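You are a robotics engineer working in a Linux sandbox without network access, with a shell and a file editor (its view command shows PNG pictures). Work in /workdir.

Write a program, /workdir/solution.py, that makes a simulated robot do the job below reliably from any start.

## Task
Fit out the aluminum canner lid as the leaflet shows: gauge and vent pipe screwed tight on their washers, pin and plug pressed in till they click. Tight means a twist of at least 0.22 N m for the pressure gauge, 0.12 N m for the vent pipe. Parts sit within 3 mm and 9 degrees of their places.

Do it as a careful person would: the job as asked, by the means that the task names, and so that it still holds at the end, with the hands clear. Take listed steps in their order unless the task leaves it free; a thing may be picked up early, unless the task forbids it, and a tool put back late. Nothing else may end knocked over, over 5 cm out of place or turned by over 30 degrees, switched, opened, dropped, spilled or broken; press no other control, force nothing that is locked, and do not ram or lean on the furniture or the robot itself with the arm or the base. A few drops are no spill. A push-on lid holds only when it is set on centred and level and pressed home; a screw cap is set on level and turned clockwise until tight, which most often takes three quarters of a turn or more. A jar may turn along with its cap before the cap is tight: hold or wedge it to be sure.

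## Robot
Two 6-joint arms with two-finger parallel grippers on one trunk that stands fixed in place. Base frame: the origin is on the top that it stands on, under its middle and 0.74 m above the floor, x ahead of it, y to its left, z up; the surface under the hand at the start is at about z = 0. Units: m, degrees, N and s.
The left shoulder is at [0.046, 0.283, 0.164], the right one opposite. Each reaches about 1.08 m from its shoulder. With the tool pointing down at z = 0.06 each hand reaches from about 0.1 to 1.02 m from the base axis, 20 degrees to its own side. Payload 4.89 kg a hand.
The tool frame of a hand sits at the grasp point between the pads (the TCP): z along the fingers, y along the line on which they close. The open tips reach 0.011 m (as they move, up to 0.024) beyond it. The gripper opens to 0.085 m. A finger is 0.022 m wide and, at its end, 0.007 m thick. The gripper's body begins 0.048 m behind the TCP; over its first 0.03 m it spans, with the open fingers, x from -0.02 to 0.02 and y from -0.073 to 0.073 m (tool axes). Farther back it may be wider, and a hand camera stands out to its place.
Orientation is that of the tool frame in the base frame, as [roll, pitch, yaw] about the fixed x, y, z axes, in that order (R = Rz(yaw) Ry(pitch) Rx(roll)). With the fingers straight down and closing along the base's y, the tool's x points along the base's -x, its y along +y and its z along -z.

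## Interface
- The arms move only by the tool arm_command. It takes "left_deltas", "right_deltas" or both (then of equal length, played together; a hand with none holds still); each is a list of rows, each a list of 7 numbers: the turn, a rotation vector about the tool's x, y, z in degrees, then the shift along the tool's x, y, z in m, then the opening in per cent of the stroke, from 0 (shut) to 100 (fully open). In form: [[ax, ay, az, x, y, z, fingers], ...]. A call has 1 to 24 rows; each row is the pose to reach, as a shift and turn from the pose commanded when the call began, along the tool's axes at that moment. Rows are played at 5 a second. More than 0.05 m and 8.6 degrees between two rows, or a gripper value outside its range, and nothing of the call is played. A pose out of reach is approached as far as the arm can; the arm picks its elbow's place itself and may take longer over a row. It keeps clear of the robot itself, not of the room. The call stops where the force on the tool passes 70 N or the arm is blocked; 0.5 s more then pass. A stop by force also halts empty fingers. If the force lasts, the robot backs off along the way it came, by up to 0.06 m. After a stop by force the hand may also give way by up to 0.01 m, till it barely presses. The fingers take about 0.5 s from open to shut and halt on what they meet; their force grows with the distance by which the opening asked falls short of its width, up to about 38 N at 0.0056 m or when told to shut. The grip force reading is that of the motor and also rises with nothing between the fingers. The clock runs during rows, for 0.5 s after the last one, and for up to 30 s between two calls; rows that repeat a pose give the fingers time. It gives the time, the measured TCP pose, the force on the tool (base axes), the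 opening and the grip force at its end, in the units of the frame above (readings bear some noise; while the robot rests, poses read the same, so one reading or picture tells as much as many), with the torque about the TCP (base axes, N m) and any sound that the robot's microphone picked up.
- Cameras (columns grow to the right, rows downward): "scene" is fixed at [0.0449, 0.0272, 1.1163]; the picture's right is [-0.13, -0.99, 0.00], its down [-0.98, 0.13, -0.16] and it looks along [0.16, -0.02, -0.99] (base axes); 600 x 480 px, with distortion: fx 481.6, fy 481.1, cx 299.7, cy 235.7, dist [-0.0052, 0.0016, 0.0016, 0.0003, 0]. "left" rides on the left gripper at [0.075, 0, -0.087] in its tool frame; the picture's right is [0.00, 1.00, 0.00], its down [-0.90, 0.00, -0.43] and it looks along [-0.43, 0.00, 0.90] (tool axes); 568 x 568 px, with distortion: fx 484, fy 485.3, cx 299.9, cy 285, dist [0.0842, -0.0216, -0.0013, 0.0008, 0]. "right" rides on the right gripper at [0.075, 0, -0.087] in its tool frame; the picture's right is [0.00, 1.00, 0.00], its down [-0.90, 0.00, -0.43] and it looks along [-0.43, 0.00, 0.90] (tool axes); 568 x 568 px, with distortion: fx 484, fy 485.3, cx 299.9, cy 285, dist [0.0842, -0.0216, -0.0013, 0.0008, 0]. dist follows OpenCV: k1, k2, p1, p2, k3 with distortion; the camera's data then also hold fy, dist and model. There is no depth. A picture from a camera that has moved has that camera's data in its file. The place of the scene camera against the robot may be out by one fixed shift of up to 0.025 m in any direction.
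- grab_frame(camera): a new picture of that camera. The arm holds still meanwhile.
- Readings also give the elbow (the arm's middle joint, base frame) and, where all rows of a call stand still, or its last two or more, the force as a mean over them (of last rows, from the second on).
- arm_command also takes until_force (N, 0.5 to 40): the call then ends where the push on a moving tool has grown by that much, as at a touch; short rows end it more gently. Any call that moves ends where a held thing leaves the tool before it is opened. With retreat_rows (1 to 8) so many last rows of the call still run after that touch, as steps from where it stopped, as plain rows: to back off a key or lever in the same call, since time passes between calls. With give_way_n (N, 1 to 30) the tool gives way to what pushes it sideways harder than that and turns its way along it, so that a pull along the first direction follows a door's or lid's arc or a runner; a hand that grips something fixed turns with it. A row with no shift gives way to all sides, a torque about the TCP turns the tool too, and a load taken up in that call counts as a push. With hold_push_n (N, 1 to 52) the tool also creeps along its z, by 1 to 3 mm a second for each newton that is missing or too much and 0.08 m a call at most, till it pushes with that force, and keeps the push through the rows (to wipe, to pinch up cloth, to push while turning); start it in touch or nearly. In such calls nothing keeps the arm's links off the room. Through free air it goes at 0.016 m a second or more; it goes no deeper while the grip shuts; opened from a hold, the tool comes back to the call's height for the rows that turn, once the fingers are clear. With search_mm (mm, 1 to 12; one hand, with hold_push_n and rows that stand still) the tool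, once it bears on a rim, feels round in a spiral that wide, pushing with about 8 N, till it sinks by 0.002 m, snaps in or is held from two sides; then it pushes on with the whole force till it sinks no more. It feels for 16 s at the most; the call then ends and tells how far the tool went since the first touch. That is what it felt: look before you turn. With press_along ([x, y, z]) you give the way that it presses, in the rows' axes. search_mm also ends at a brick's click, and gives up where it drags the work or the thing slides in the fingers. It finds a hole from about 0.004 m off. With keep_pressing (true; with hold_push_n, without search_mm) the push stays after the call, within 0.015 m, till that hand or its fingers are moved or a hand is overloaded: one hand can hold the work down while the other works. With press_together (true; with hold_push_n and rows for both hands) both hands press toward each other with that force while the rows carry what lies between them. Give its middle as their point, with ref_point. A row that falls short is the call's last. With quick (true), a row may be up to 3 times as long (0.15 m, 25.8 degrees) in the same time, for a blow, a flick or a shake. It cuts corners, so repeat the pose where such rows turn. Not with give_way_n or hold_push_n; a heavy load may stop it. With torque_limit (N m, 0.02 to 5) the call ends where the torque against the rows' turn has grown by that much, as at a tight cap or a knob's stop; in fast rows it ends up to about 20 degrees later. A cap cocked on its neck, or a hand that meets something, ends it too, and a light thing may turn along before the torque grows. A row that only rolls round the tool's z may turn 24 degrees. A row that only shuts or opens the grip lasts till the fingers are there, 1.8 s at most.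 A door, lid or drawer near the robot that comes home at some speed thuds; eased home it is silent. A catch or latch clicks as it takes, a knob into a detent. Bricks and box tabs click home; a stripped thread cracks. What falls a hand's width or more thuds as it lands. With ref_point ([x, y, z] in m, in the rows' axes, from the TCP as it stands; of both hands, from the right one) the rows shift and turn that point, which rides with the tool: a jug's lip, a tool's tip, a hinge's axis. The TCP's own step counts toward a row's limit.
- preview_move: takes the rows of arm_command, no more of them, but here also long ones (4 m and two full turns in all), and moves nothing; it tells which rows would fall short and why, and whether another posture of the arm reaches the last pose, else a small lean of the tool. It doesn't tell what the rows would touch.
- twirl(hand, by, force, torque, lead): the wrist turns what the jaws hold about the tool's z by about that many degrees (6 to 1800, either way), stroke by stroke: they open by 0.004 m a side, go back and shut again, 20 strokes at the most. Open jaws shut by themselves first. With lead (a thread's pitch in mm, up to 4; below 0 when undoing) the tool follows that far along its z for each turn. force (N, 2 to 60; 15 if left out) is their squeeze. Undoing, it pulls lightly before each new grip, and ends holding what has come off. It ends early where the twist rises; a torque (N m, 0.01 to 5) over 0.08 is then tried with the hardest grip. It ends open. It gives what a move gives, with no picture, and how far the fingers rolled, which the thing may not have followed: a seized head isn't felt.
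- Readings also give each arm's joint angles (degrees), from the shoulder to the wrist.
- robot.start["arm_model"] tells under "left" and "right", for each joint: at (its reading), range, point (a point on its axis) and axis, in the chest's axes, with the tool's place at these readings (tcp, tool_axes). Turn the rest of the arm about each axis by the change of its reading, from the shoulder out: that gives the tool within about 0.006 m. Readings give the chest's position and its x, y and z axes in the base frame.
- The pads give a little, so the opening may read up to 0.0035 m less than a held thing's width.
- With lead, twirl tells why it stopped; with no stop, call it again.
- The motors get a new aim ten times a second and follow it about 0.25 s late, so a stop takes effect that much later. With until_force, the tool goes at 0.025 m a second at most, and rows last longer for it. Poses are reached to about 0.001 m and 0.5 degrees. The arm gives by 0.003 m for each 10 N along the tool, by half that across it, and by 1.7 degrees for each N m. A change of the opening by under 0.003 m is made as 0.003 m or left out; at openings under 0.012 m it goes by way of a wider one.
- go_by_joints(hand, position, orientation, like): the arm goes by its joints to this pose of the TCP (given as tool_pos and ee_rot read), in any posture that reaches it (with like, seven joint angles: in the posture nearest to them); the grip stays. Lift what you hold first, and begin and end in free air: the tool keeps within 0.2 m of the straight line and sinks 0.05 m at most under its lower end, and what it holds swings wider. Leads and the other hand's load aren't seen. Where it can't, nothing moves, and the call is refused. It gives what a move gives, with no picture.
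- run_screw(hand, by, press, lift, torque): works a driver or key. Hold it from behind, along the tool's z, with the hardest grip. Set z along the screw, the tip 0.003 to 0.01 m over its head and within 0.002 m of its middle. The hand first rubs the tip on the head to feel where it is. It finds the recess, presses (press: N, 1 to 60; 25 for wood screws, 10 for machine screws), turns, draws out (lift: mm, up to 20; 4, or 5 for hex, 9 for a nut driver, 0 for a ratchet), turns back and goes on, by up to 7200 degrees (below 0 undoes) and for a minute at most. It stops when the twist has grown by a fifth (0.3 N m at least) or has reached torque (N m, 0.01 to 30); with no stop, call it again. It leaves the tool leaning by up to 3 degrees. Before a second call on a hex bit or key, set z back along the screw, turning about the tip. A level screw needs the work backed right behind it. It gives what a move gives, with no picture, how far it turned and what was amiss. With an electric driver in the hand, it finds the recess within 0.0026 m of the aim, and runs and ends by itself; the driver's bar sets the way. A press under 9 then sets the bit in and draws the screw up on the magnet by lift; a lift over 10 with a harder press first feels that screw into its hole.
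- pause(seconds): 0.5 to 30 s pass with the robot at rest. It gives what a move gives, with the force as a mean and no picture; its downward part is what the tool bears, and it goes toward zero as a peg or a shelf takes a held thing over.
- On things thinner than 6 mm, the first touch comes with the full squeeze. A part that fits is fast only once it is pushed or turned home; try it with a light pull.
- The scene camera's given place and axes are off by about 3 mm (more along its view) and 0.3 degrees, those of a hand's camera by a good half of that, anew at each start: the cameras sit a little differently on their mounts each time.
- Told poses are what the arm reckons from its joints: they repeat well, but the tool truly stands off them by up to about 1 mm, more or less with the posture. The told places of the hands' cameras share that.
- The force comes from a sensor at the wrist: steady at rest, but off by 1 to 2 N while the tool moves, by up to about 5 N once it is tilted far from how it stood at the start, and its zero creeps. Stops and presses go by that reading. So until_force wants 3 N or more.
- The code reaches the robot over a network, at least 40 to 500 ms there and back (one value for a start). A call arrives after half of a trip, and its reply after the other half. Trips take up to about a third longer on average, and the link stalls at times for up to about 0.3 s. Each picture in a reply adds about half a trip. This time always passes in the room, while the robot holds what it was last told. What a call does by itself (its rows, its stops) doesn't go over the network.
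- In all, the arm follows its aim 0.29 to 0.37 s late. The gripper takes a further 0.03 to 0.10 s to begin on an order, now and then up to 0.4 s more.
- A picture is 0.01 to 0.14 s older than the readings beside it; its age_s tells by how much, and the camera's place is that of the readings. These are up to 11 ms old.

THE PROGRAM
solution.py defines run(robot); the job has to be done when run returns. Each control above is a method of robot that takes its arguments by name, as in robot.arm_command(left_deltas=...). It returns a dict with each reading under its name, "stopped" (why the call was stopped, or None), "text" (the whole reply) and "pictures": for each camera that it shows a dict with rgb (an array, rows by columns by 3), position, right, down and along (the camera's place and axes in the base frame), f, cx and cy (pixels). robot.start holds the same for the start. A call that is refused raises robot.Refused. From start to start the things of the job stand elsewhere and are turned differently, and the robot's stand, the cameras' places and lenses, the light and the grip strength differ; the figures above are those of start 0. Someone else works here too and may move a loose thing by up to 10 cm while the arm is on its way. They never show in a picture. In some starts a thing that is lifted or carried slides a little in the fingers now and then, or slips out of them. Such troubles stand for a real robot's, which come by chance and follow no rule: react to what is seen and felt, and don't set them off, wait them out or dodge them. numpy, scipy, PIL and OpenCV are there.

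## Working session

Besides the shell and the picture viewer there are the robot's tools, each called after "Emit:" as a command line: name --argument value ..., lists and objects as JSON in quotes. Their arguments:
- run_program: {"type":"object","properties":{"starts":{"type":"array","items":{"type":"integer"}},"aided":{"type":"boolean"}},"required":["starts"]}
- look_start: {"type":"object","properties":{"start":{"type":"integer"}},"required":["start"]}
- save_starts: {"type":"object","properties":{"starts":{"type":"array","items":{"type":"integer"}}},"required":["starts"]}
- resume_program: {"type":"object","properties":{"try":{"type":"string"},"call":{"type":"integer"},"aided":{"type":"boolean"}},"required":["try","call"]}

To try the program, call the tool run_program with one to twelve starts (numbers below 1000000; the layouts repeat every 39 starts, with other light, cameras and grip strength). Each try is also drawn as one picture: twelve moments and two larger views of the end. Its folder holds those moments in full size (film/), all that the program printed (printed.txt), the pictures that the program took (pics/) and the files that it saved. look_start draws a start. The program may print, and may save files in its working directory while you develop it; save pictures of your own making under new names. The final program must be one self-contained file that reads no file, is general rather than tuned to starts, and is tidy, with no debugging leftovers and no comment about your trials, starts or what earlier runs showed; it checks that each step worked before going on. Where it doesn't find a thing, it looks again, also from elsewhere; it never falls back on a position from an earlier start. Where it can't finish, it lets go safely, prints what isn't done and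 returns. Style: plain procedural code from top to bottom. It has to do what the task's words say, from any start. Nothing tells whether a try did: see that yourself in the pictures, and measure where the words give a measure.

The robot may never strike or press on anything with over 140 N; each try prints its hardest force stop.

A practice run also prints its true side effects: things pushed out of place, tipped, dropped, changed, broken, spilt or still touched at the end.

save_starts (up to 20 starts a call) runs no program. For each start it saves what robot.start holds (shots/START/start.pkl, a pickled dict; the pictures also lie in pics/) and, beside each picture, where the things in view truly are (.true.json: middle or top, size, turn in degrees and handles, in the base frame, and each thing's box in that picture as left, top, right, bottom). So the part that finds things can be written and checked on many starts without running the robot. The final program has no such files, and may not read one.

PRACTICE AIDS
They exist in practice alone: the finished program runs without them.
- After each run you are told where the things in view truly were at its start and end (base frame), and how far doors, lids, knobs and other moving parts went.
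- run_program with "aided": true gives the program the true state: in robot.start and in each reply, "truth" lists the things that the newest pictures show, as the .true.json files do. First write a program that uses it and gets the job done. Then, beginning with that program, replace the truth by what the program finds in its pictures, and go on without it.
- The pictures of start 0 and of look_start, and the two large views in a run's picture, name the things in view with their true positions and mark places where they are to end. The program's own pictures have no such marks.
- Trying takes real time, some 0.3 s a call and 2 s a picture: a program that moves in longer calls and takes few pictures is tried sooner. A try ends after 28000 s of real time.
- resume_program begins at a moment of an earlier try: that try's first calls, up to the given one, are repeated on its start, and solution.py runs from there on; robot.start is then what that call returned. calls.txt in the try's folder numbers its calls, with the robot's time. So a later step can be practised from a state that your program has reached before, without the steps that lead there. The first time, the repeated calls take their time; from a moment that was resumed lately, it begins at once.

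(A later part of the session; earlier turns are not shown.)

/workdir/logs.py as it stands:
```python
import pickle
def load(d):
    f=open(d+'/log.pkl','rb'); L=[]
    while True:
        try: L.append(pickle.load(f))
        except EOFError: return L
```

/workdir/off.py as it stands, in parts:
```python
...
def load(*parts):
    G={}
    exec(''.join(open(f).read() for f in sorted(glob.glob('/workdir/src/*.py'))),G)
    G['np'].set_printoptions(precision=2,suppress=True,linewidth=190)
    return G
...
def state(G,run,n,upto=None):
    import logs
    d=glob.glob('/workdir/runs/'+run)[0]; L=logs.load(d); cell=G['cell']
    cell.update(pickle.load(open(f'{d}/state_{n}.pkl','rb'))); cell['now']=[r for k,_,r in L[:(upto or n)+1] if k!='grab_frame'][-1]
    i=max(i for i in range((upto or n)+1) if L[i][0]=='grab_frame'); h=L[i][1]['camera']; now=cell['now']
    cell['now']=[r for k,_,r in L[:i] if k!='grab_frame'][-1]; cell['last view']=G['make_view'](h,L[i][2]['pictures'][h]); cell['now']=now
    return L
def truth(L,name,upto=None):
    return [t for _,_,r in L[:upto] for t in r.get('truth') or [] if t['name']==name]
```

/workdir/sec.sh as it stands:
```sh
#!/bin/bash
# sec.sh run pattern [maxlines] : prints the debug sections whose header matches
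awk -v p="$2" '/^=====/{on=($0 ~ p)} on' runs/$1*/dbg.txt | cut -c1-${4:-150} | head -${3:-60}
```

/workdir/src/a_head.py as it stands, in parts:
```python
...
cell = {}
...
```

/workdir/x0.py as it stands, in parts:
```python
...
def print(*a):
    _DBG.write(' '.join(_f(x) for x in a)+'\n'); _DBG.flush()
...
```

```bash
cd /workdir; cat > t44.py <<'E'
import sys,glob,logs,numpy as np
for d in sorted(glob.glob('runs/03[245]_*')):
    L=logs.load(d); idx=[i for i,(n,k,r) in enumerate(L) if n=='twirl']
    if not idx: continue
    def T(j,name): return [t for t in L[j][2].get('truth') or [] if t['name']==name][:1]
    try:
        a=T(idx[0]-1,'vent pipe')[0]; b=T(idx[-1],'vent pipe')[0]; la=T(idx[0]-1,'aluminum lid')[0]; lb=T(idx[-1],'aluminum lid')[0]
        print(d[5:],[L[i][2].get('fingers rolled') for i in idx],'turned',1080+((a['yaw']-b['yaw']+180)%360-180),'lid',lb['yaw']-la['yaw'],'z',a['foot_top_z'],b['foot_top_z'],(L[idx[-1]][2]['stopped'] or '')[:60])
    except Exception as e: print(d,'?',e)
E
python3 t44.py
```

```text
032_start12 [750.0, 347.0] turned 1101.0 lid 0.0 z [0.025, 0.074] [0.022, 0.071] the twist at the wrist rose to the torque asked for
032_start13 [750.0, 322.0] turned 1087.0 lid 0.0 z [0.025, 0.074] [0.022, 0.071] the twist at the wrist rose to the torque asked for
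032_start15 [750.0, 323.0] turned 1087.0 lid 1.0 z [0.025, 0.074] [0.022, 0.071] the twist at the wrist rose to the torque asked for
032_start16 [750.0, 323.0] turned 1086.0 lid 0.0 z [0.025, 0.074] [0.022, 0.071] the twist at the wrist rose to the torque asked for
032_start18 [750.0, 330.0] turned 1084.0 lid 1.0 z [0.025, 0.074] [0.022, 0.071] the twist at the wrist rose to the torque asked for
032_start2 [750.0, 359.0] turned 1136.0 lid 0.0 z [0.025, 0.074] [0.022, 0.071] the twist at the wrist rose to the torque asked for
032_start3 [750.0, 323.0] turned 1087.0 lid 0.0 z [0.025, 0.074] [0.022, 0.071] the twist at the wrist rose to the torque asked for
032_start32 [750.0, 323.0] turned 1084.0 lid 0.0 z [0.025, 0.074] [0.022, 0.071] the twist at the wrist rose to the torque asked for
032_start8 [750.0, 348.0] turned 1115.0 lid 0.0 z [0.025, 0.074] [0.022, 0.071] the twist at the wrist rose to the torque asked for
034_start0 [750.0, 373.0] turned 1145.0 lid 1.0 z [0.025, 0.074] [0.022, 0.071] the twist at the wrist rose to the torque asked for
034_start14 [750.0, 319.0] turned 1086.0 lid 0.0 z [0.025, 0.074] [0.022, 0.071] the twist at the wrist rose to the torque asked for
034_start19 [750.0, 333.0] turned 1085.0 lid 1.0 z [0.025, 0.074] [0.022, 0.071] the twist at the wrist rose to the torque asked for
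034_start20 [750.0, 321.0] turned 1088.0 lid 0.0 z [0.025, 0.074] [0.022, 0.071] the twist at the wrist rose to the torque asked for
034_start21 [750.0, 331.0] turned 1089.0 lid 0.0 z [0.025, 0.074] [0.022, 0.071] the twist at the wrist rose to the torque asked for
034_start22 [750.0, 329.0] turned 1088.0 lid 0.0 z [0.025, 0.074] [0.022, 0.071] the twist at the wrist rose to the torque asked for
034_start25 [750.0, 324.0] turned 1086.0 lid 0.0 z [0.025, 0.074] [0.022, 0.071] the twist at the wrist rose to the torque asked for
034_start26 [750.0, 321.0] turned 1087.0 lid 0.0 z [0.025, 0.074] [0.022, 0.071] the twist at the wrist rose to the torque asked for
034_start27 [750.0, 312.0] turned 1087.0 lid 0.0 z [0.025, 0.074] [0.022, 0.071] the twist at the wrist rose to the torque asked for
034_start28 [750.0, 333.0] turned 1088.0 lid -1.0 z [0.025, 0.074] [0.022, 0.071] the twist at the wrist rose to the torque asked for
035_start13 [750.0, 322.0] turned 1102.0 lid 1.0 z [0.025, 0.074] [0.022, 0.071] the twist at the wrist rose to the torque asked for
035_start16 [750.0, 323.0] turned 1087.0 lid 0.0 z [0.025, 0.074] [0.022, 0.071] the twist at the wrist rose to the torque asked for
035_start19 [750.0, 311.0] turned 1087.0 lid 1.0 z [0.025, 0.074] [0.022, 0.071] the twist at the wrist rose to the torque asked for
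035_start22 [750.0, 329.0] turned 1087.0 lid 0.0 z [0.025, 0.074] [0.022, 0.071] the twist at the wrist rose to the torque asked for
035_start23 [750.0, 372.0] turned 1130.0 lid 0.0 z [0.026, 0.075] [0.022, 0.071] the twist at the wrist rose to the torque asked for
035_start24 [750.0, 324.0] turned 1085.0 lid 1.0 z [0.025, 0.074] [0.022, 0.071] the twist at the wrist rose to the torque asked for
035_start29 [750.0, 324.0] turned 1085.0 lid 0.0 z [0.025, 0.074] [0.022, 0.071] the twist at the wrist rose to the torque asked for
035_start30 [750.0, 330.0] turned 1086.0 lid 0.0 z [0.025, 0.074] [0.022, 0.071] the twist at the wrist rose to the torque asked for
035_start4 [750.0, 323.0] turned 1087.0 lid -1.0 z [0.025, 0.074] [0.022, 0.071] the twist at the wrist rose to the torque asked for
035_start5 [750.0, 321.0] turned 1088.0 lid -360.0 z [0.025, 0.074] [0.022, 0.071] the twist at the wrist rose to the torque asked for
035_start9 [750.0, 322.0] turned 1087.0 lid 0.0 z [0.025, 0.074] [0.022, 0.071] the twist at the wrist rose to the torque asked for
```

```bash
cd /workdir; cat > t45.py <<'E'
import off,sys,numpy as np,cv2
G=off.load(); cell=G['cell']
ims=[]
for run,n,upto in (('035_start16',350,378),):
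    L=off.state(G,run,n,upto)
    idx=[i for i in range(n,upto) if L[i][0]=='grab_frame'][-4:]
    for i in idx:
        cell['now']=[r for k,_,r in L[:i] if k!='grab_frame'][-1]; h=L[i][1]['camera']
        v=G['make_view'](h,L[i][2]['pictures'][h])
        im=v['rgb'][...,::-1].clip(0,255).astype(np.uint8).copy()
        for name in ('pin','plug'):
            material,size=G['TELLTALES'][name]
            pts=G['blobs'](v,material,size*1e-3,np.r_[cell['lid'][0][:2],0.038],0.22)
            fits=[G['see_seated']([v],name,(np.r_[p[:2],0.03],np.eye(3))) for p in pts]
            print(i,name,[(round(s,2),np.round((p[0]-cell['things'][name][0])[:2]*1e3,1)) for s,p in fits])
            s,p=G['see_seated']([v],name,cell['things'][name]); print('    direct',round(s,2),(p[0]-cell['things'][name][0])*1e3)
        for name in ('vent','gauge'):
            s,p=G['see_seated']([v],name,cell['things'][name]); print('    direct',name,round(s,2),(p[0]-cell['things'][name][0])*1e3)
        ims.append(im)
    print(cell['lid'][0],off.truth(L,'aluminum lid',upto)[-1]['centre'])
cv2.imwrite('v/a.png',cv2.resize(np.vstack([np.hstack(ims[:2]),np.hstack(ims[2:])]),None,fx=0.85,fy=0.85,interpolation=cv2.INTER_AREA))
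E
python3 t45.py
```

```text
368 pin [(0.8, array([-0.4, -1.1])), (0.39, array([-29.9, -82.6]))]
    direct 0.79 [-0.53 -1.    0.  ]
368 plug [(0.36, array([ -5.2, 206.3])), (0.18, array([-62.1, 208.2])), (0.3, array([23.3, 82.2])), (0.33, array([-1.3, 36.4])), (0.43, array([-19.8, -55.6])), (0.03, array([186.6, -35.3])), (0.2, array([89.3, 44. ])), (0.1, array([134.5,   9.4]))]
    direct 0.31 [-0.47 -0.6   0.  ]
    direct vent 0.42 [ 1.91 -2.25  0.  ]
    direct gauge 0.39 [14.94  6.97  0.  ]
371 pin [(0.22, array([-30.9, -80.8]))]
    direct -0.0 [-5.21  2.62  0.  ]
371 plug [(0.9, array([ 2. , -1.2])), (0.37, array([-12.5, -65.9])), (0.26, array([ 42.2, -77.4])), (0.34, array([-46.4,  93.7])), (0.28, array([ 2. , 98.4])), (0.59, array([215. ,  50.4])), (0.31, array([-59.9, 173.9])), (0.25, array([-102.5,  313.1]))]
    direct 0.9 [ 2.07 -1.25  0.  ]
    direct vent 0.24 [ 0.44 -0.66  0.  ]
    direct gauge 0.03 [  7.42 -16.1    0.  ]
374 pin [(0.77, array([-0.5, -1.3])), (0.36, array([-30.4, -82.3]))]
    direct 0.77 [-0.44 -1.36  0.  ]
374 plug [(0.37, array([ -5.8, 206.1])), (0.29, array([-59.3, 219.2])), (0.34, array([-21.3, -54.6])), (0.3, array([31. , 83.8])), (0.31, array([ 1.9, 30.4])), (0.04, array([208.6, -57.2])), (0.23, array([111.7,  35.6])), (0.13, array([150.8,  11.6]))]
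    direct 0.32 [ 0.43 -1.62  0.  ]
    direct vent 0.39 [ 1.04 -2.58  0.  ]
    direct gauge 0.0 [-44.4   37.37   0.  ]
377 pin []
    direct -0.0 [-1.41  0.65  0.  ]
377 plug [(0.89, array([ 2. , -1.5])), (0.37, array([-12.5, -67. ])), (0.25, array([ 44.6, -73.6])), (0.22, array([-248.8,   -0.9])), (0.31, array([-51.9,  95.7])), (0.25, array([ 1.5, 98.9])), (0.55, array([214.4,  49.9])), (0.18, array([-64.4, 174.3]))]
    direct 0.89 [ 2.07 -1.51  0.  ]
    direct vent 0.18 [ 0.11 -1.08  0.  ]
    direct gauge 0.5 [ -7.63 -24.18   0.  ]
[0.3  0.05 0.  ] [0.301, 0.048, 0.016]
```

View /workdir/v/a.png

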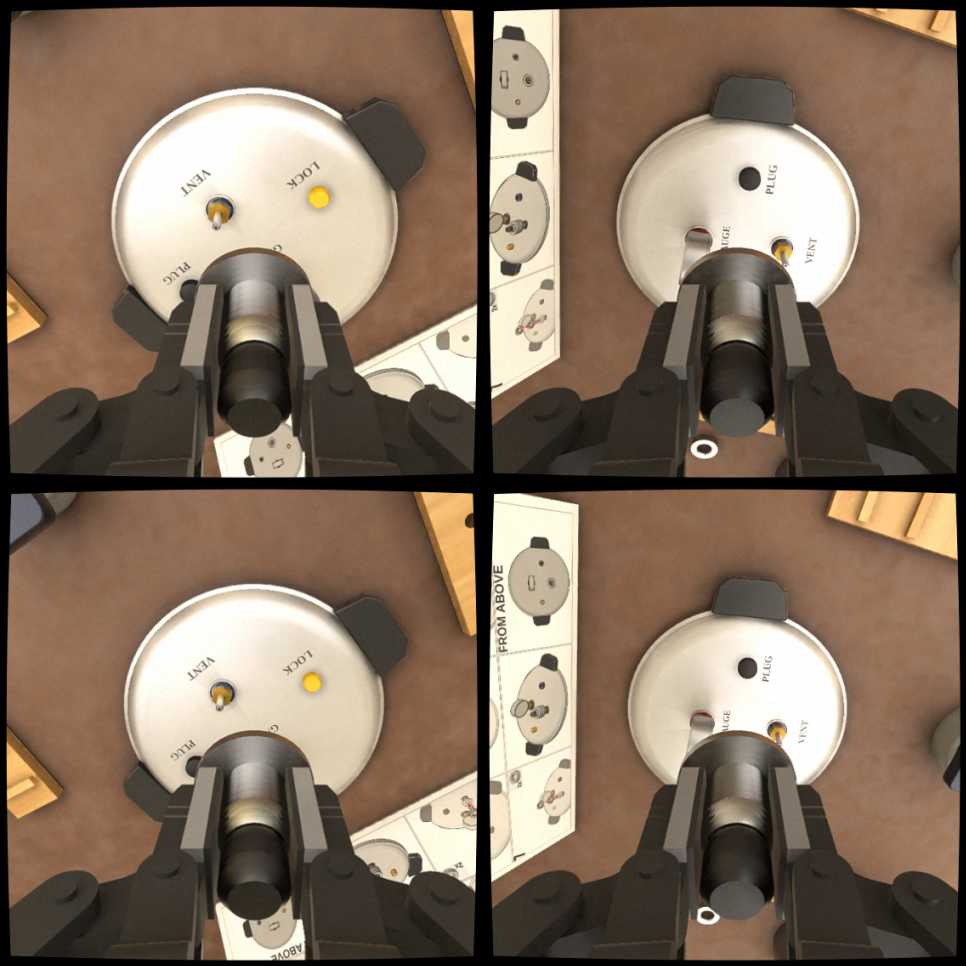

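```bash
cd /workdir; ./sec.sh 035_start29 "regulator" 60 150 | tail -16; cat > t46.py <<'E'
import off,sys,numpy as np,cv2,glob
G=off.load(); cell=G['cell']
d=glob.glob('runs/035_start29')[0]
print(sorted(int(f.split('_')[-1][:-4]) for f in glob.glob(d+'/state_*.pkl')))
n=sorted(int(f.split('_')[-1][:-4]) for f in glob.glob(d+'/state_*.pkl'))[-1]
L=off.state(G,'035_start29',n)
print(off.truth(L,'weight regulator')[-1], off.truth(L,'aluminum lid')[-1])
print(cell['things']['regulator'],cell['lid'])
ims=[]
for i in [i for i in range(n) if L[i][0]=='grab_frame'][-2:]:
    h=L[i][1]['camera']; ims.append(np.asarray(L[i][2]['pictures'][h]['rgb'])[...,::-1])
cv2.imwrite('v/a.png',np.hstack(ims))
E
python3 t46.py
```

```text
     inhand gripped (tool) [0.1 -0.1 1.7] tilt 104 103 z [-19.0 45.0]
     inhand lifted (tool) [-0.0 0.2 1.3] tilt 104 103 z [41.0 105.0]
  peek [-70.3 -39.6 30.0] 20 steep 36
Setback with the regulator: the regulator has slipped out of the fingers.
===== regulator # 419 t 1021 wall 1939 cpu 70
  inspect regulator 0.78 0.83 [265.8 -131.4 14.1] [1.3 -0.6 -0.1] 103 5.5 colour
      true-belief [-2.1 0.0 0.0] tilt 105 109 yaw -38.0 -131
Setback with the regulator: the regulator cannot be reached.
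===== regulator # 424 t 1033 wall 1960 cpu 74
  inspect regulator 0.81 0.86 [265.9 -131.3 14.1] [0.9 -0.9 -0.5] 103 4.9 colour
      true-belief [-0.9 -0.7 -0.1] tilt 105 103 yaw -38.0 -131
Setback with the regulator: the regulator cannot be reached.
===== regulator # 429 t 1044 wall 1980 cpu 78
  inspect regulator 0.81 0.86 [265.8 -131.4 14.1] [0.9 -0.8 -0.7] 103 5.0 colour
      true-belief [-0.8 -0.6 -0.1] tilt 105 103 yaw -38.0 -131
Setback with the regulator: the regulator cannot be reached.
[1, 62, 98, 134, 159, 175, 224, 275, 364, 380, 419, 424, 429, 434]
{'name': 'weight regulator', 'centre': [0.265, -0.132, 0.014], 'size': [0.038, 0.038, 0.047], 'yaw': -38.0, 'tilt': 105, 'foot_top_z': [-0.011, 0.038]} {'name': 'aluminum lid', 'centre': [0.356, -0.004, 0.016], 'size': [0.334, 0.27, 0.032], 'yaw': -91.0, 'tilt': 0, 'foot_top_z': [0.0, 0.032]}
(array([ 0.28, -0.15,  0.02]), array([[-0.65, -0.17, -0.74],
       [-0.76,  0.15,  0.64],
       [ 0.  ,  0.97, -0.22]])) (array([ 0.36, -0.  ,  0.  ]), array([[-0.02,  1.  ,  0.  ],
       [-1.  , -0.02, -0.  ],
       [-0.  ,  0.  ,  1.  ]]))
```

View /workdir/v/a.png

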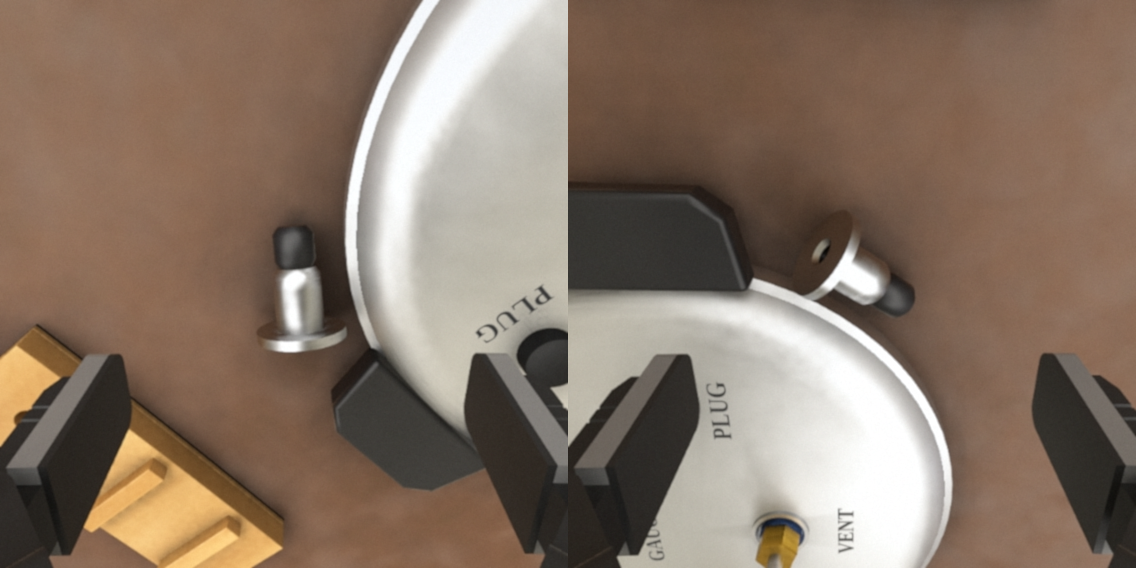

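```bash
cd /workdir; cat t42.py; ./sec.sh 035_start23 "red washer" 50 150; python3 - <<'E'
import logs
L=logs.load('runs/035_start2')
T=[t for _,_,r in L for t in r.get('truth') or []]
print([t for t in T if t['name']=='safety plug'][-1]); print([t for t in T if t['name']=='aluminum lid'][-1]); print(len(L))
E
```

```text
"""t42.py out run:name:from:to ... : crops of the frames that show a part"""
import off,numpy as np,cv2,logs,sys,glob,pickle
G=off.load(); globals().update({k:v for k,v in G.items() if not k.startswith('__')})
rows=[]
for spec in sys.argv[1:]:
    run,kind,a,b,*half=spec.split(':'); d='runs/'+run; L=logs.load(d); ims=[]; half=float(half[0]) if half else 0.06
    cell.update(pickle.load(open(max(glob.glob(d+'/state_*'),key=lambda f:int(f.split('_')[-1][:-4])),'rb')))
    for i,(n,k,r) in enumerate(L[:int(b)]):
        if n!='grab_frame': cell['now']=r; continue
        ts=[t for t in r['truth'] if t['name']==off.NAMES[kind]]
        if i>=int(a) and ts and len(ims)<6:
            v=make_view(k['camera'],r['pictures'][k['camera']]); c=np.array(ts[0]['centre']); px=project(v,c); s=half/norm(c-camera_of(v)[0])*484
            im=cv2.resize(cv2.getRectSubPix(v['rgb'],(int(2*s),)*2,tuple(map(float,px))),(250,250),interpolation=cv2.INTER_CUBIC)[...,::-1].clip(0,255).astype(np.uint8).copy()
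            cv2.putText(im,f"{run[9:]} #{i} t{ts[0]['tilt']}",(3,14),0,0.5,(0,255,0),1); ims.append(im)
    rows.append(np.hstack(ims+[np.zeros((250,250,3),np.uint8)]*(6-len(ims))))
cv2.imwrite('v/a.png',np.vstack(rows))
===== red washer # 261 t 615 wall 1179 cpu 40
  inspect red washer 0.84 0.86 [373.4 -237.8 27.5] [-0.1 -0.1 -0.5] 0 1.4 colour
      true-belief [-0.4 -0.2 0.5] tilt 0 0 yaw -75.0 0
  pick red washer left 0.85 [-0.4 -0.1 0.0] lean 0 open 0.038 worth 2.61
      true-belief [-0.0 -0.1 0.5] tilt 0 0 yaw -75.0 15
     touch 2.7 push [0.1 0.1 2.5] moved 0.0
  at [ 0.1  0.1 -1.3] |#273 p [373.5 -237.7 48.5] F [0.1 0.2 0.0] Tz 0.0 w 38.4  {'head pan, tilt': [6.3, 69.0]}
  gripped |#274 p [373.9 -238.0 49.9] F [-0.9 0.8 3.0] Tz -0.01 w 24.8  {'head pan, tilt': [6.3, 69.0]}
     inhand gripped (tool) [0.9 -0.1 -0.4] tilt 0 0 z [26.0 29.0]
     inhand lifted (tool) [0.5 0.1 -0.7] tilt 0 0 z [86.0 89.0]
  peek [14.6 -13.6 30.0] 0 steep 21
     inhand peek (tool) [0.4 0.3 0.6] tilt 0 0 z [59.0 62.0]
  offset [-0.3 -0.0 0.0]
  over |#280 p [287.7 1.0 58.9] F [-0.8 1.2 3.6] Tz 0.0 w 16.8  {'head pan, tilt': [6.3, 69.0]}
     inhand  (tool) [2.8 -5.5 2.5] tilt 0 0 z [32.0 35.0]
  seen red washer 0.78 [-5.1 -2.6 0.0]
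Setback with the red washer: the red washer does not lie in its recess.
===== red washer # 284 t 665 wall 1288 cpu 43
  inspect red washer 0.72 0.77 [282.1 -0.7 31.5] [0.0 -0.0 1.3] 0 9.7 edges
      true-belief [-0.1 -0.3 1.5] tilt 7 0 yaw -121.0 0
  pick red washer right 0.73 [-0.1 -0.2 0.0] lean 0 open 0.038 worth 1.86
      true-belief [-0.0 -0.1 1.5] tilt 7 0 yaw -121.0 0
     touch 4.4 push [1.1 -1.3 1.8] moved 0.2
     touch 3.2 push [2.3 -1.3 2.8] moved -0.1
  at [ 0.8 -0.3 -0.6] |#300 p [282.9 -1.0 53.2] F [0.9 -1.0 0.9] Tz 0.03 w 37.6  {'head pan, tilt': [6.3, 69.0]}
  gripped |#301 p [282.5 -0.9 59.3] F [-0.9 0.4 6.4] Tz 0.04 w 17.3  the force on the tool passed its limit at 70 {'head pan, tilt': [6.3, 69.0]}
Setback with the red washer: the fingers missed the red washer.
===== red washer # 304 t 719 wall 1391 cpu 46
  inspect red washer 0.79 0.84 [278.1 4.1 31.5] [-0.2 -0.0 1.4] 0 1.5 edges
      true-belief [-0.1 -0.1 2.5] tilt 0 0 yaw -121.0 0
  pick red washer left 0.88 [-0.4 -0.2 0.0] lean 10 open 0.038 worth 1.96
      true-belief [0.3 0.1 2.5] tilt 0 0 yaw -121.0 0
     touch 4.3 push [-0.8 0.9 3.1] moved -0.1
  at [ 0.  -0.6  0.4] |#318 p [278.1 9.0 55.8] F [-1.1 0.4 0.1] Tz 0.0 w 37.6  {'head pan, tilt': [6.3, 69.0]}
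  gripped |#319 p [278.1 8.9 55.8] F [-0.7 0.6 -0.3] Tz 0.0 w 25.2  {'head pan, tilt': [6.3, 69.0]}
     inhand gripped (tool) [0.9 -0.1 -2.0] tilt 0 0 z [32.0 35.0]
     inhand lifted (tool) [1.0 0.7 -1.9] tilt 0 0 z [92.0 95.0]
  peek [0.7 -20.0 30.0] 0 steep 15
     inhand peek (tool) [1.7 0.0 -1.0] tilt 0 0 z [62.0 65.0]
  offset [-0.2 0.1 0.0]
  over |#325 p [287.1 7.0 59.2] F [-0.1 0.5 -0.1] Tz 0.01 w 25.2  {'head pan, tilt': [6.3, 69.0]}
     inhand  (tool) [0.7 0.7 -1.6] tilt 0 0 z [35.0 39.0]
  seen red washer 0.72 [0.2 1.6 0.0]
     SEATED red washer true-belief [0.6 0.7 0.5] tilt 0 0 yaw -123.0 2
{'name': 'safety plug', 'centre': [0.275, -0.132, 0.034], 'size': [0.022, 0.022, 0.02], 'yaw': -61.0, 'tilt': 180, 'foot_top_z': [0.024, 0.044]}
{'name': 'aluminum lid', 'centre': [0.284, 0.02, 0.016], 'size': [0.334, 0.27, 0.032], 'yaw': -91.0, 'tilt': 0, 'foot_top_z': [0.0, 0.032]}
856
```

```bash
cd /workdir; python3 t42.py 035_start2:plug:76:200:0.05 035_start2:plug:200:400:0.05 035_start2:plug:400:800:0.05; grep -l handle runs/03*/dbg.txt | head -3; cat t37.py | head -40
```

```text
import off,numpy as np,cv2,pickle,sys,time
G=off.load(); globals().update({k:v for k,v in G.items() if not k.startswith('__')})
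G['print']=lambda *a:None
C=pickle.load(open('dcases.pkl','rb')); ims=[]
for c in C:
    cell.update(copy.deepcopy(c['state'])); t=c['truth']; kind=c['kind']; T=np.array(t['centre'])
    if kind not in sys.argv[1]: continue
    t0=time.time(); point=T+[0.006,-0.005,0]; V=c['views']
    sc,pose=measure(V,kind,point)
    print(f"{c['run'][9:]:3} {kind[:5]:5} t{t['tilt']:3} {steel_cue(point)[0]} fit {sc:.2f} e {norm(middle(kind,pose)-T)*1e3:4.1f} t{angle_between(pose[1][:,2],UP):3.0f} {time.time()-t0:.0f}s")
    if kind!='ring': ims+=[off.overlay(G,v,kind,pose,steel=steel_cue(point)) for v in V]
if ims: ims+=[0*ims[0]]*(-len(ims)%8); cv2.imwrite('v/a.png',np.vstack([np.hstack(ims[i:i+8]) for i in range(0,len(ims),8)]))
```

View /workdir/v/a.png

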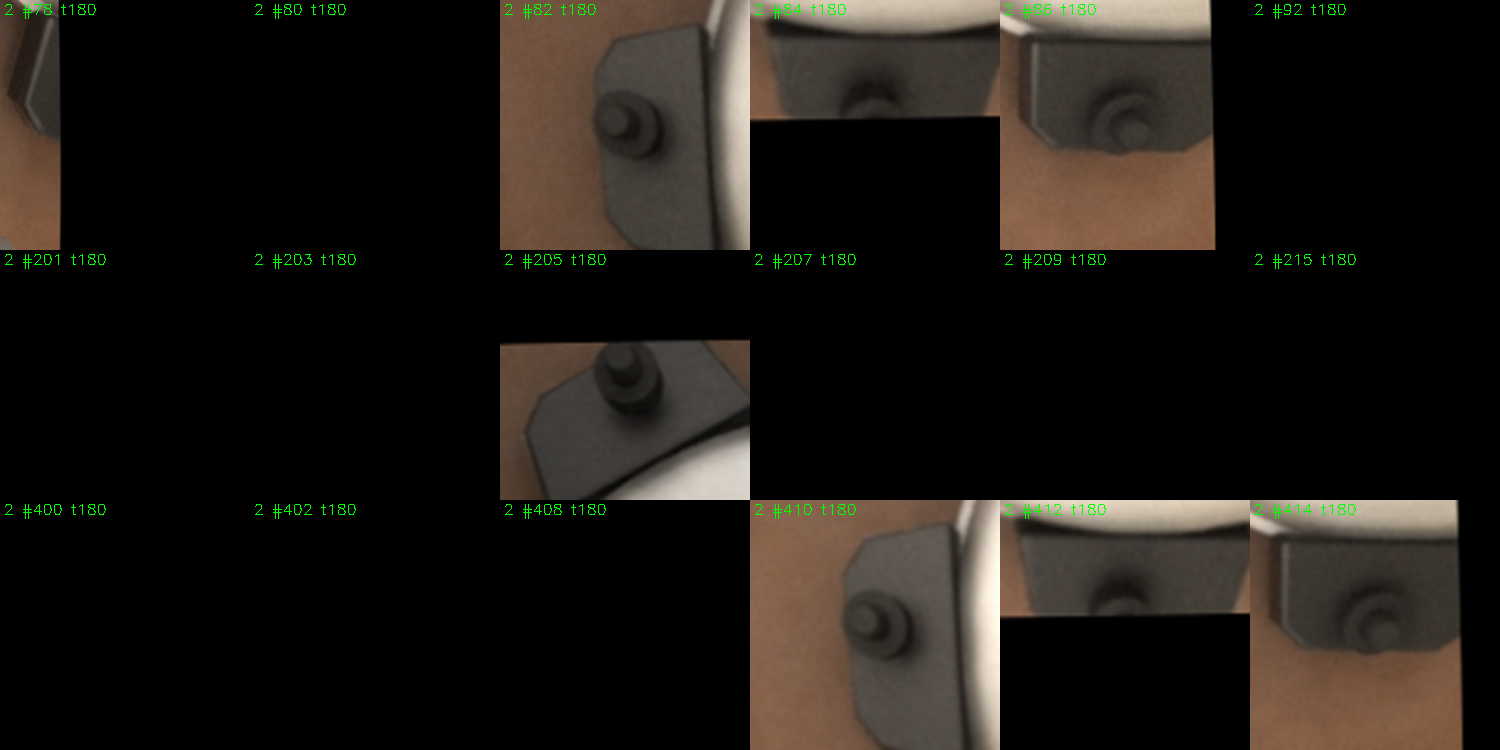

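```bash
cd /workdir; rm -rf old/src_035; cp -r src old/src_035; cat ed.py; grep -n "steel" src/*.py | grep -v "lathe(\"steel\"" | cut -c1-175
```

```text
def sub(p,*pairs):
    s=open(p).read()
    for a,b in zip(pairs[::2],pairs[1::2]):
        assert s.count(a)==1,(p,a,s.count(a)); s=s.replace(a,b)
    open(p,'w').write(s)
src/g_fit.py:41:    "ring": annulus("steel", 10.5, 20, 10),
src/g_fit.py:122:        maps = {"neutral": neutral, "steel": np.minimum(neutral, ramp(light, -0.5, -0.1)),
src/g_fit.py:139:def window(view, kind, centre, half, pitch, steel="colour"):
src/g_fit.py:143:    if steel != "colour" and maps.pop("steel", None) is not None and steel == "edges":
src/g_fit.py:152:    A material shows inside its outline and not in a margin round it. The colour of bare steel counts only where
src/g_fit.py:162:        fill_hull(faces, pixels, int(material == "steel"))
src/g_fit.py:165:        if material == "steel":
src/g_fit.py:193:def refine(views, kind, pose, motions, stiffness=0.0, steel="colour", fineness=70, widely=False):
src/g_fit.py:199:    sights = [window(view, kind, middle, 2 * span, span / fineness, steel) for view in views]
src/g_fit.py:225:def scan(view, kind, spot, reach, steel="colour"):
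src/g_fit.py:231:        sight, best = window(view, kind, centre, 2 * span + reach, pitch, steel), (0.0, None)
src/h_world.py:9:TELLTALES = {"pin": ("gold", 14), "plug": ("black", 20), "vent": ("gold", 16), "gauge": ("steel", 42), "ring": ("steel", 36),
src/h_world.py:120:def steel_cue(point):
src/h_world.py:121:    """On the lid and right beside it, steel is told by its edges, not by its colour."""
src/h_world.py:140:    if material == "steel":
src/h_world.py:155:            spot, steel = support(point) * [1, 1, kind != "block"], steel_cue(point)
src/h_world.py:159:                rough += [(*entry, view, steel) for entry in scan(view, kind, spot, 0.035 if spot[2] == LID_TOP else reach, steel)]
src/h_world.py:161:    for score, pose, view, steel in sorted(rough, key=lambda entry: -entry[0]):
src/h_world.py:163:            found.append(refine([view], kind, pose, level_motions(kind, pose), steel=steel, fineness=35))
src/h_world.py:169:    return refine(views, "seated " + kind, pose, np.eye(6)[:2], steel=None)
src/i_look.py:79:    found = [(score - 0.15 * (steel_cue(pose[0]) == "edges"), kind, pose) for kind in sorted({kind_of(name) for name in names})
src/i_look.py:170:    steel = steel_cue(point)
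src/i_look.py:171:    rough = [pose for view in views for _, pose in scan(view, kind, support(point), 0.025, steel)]
src/i_look.py:172:    fits = sorted((refine(views, kind, pose, level_motions(kind, pose), steel=steel) for pose in rough), key=lambda entry: -entry[0])
src/i_look.py:174:    leaning = [refine(views, kind, pose, tipping_motions(kind, pose), 2e-4, steel)]
src/i_look.py:177:            _, start = refine(views, kind, start, tipping_motions(kind, start), 2e-5, steel, 30, widely=True)
src/i_look.py:178:            leaning.append(refine(views, kind, start, tipping_motions(kind, start), 2e-4, steel))
src/i_look.py:180:    print('  inspect', kind, round(score,2), round(best[0],2), middle(kind,pose)*1e3, (middle(kind,best[1])-middle(kind,pose))*1e3, round(angle_between(pose[
src/i_look.py:187:    if max([score for score, _ in scan(views[0], kind, support(point), 0.025, steel_cue(point))], default=0) < 0.3:
src/k_take.py:43:    score, seen = refine([snap(hand)], kind, pose, level_motions(kind, pose), steel=steel_cue(middle(name)))
```

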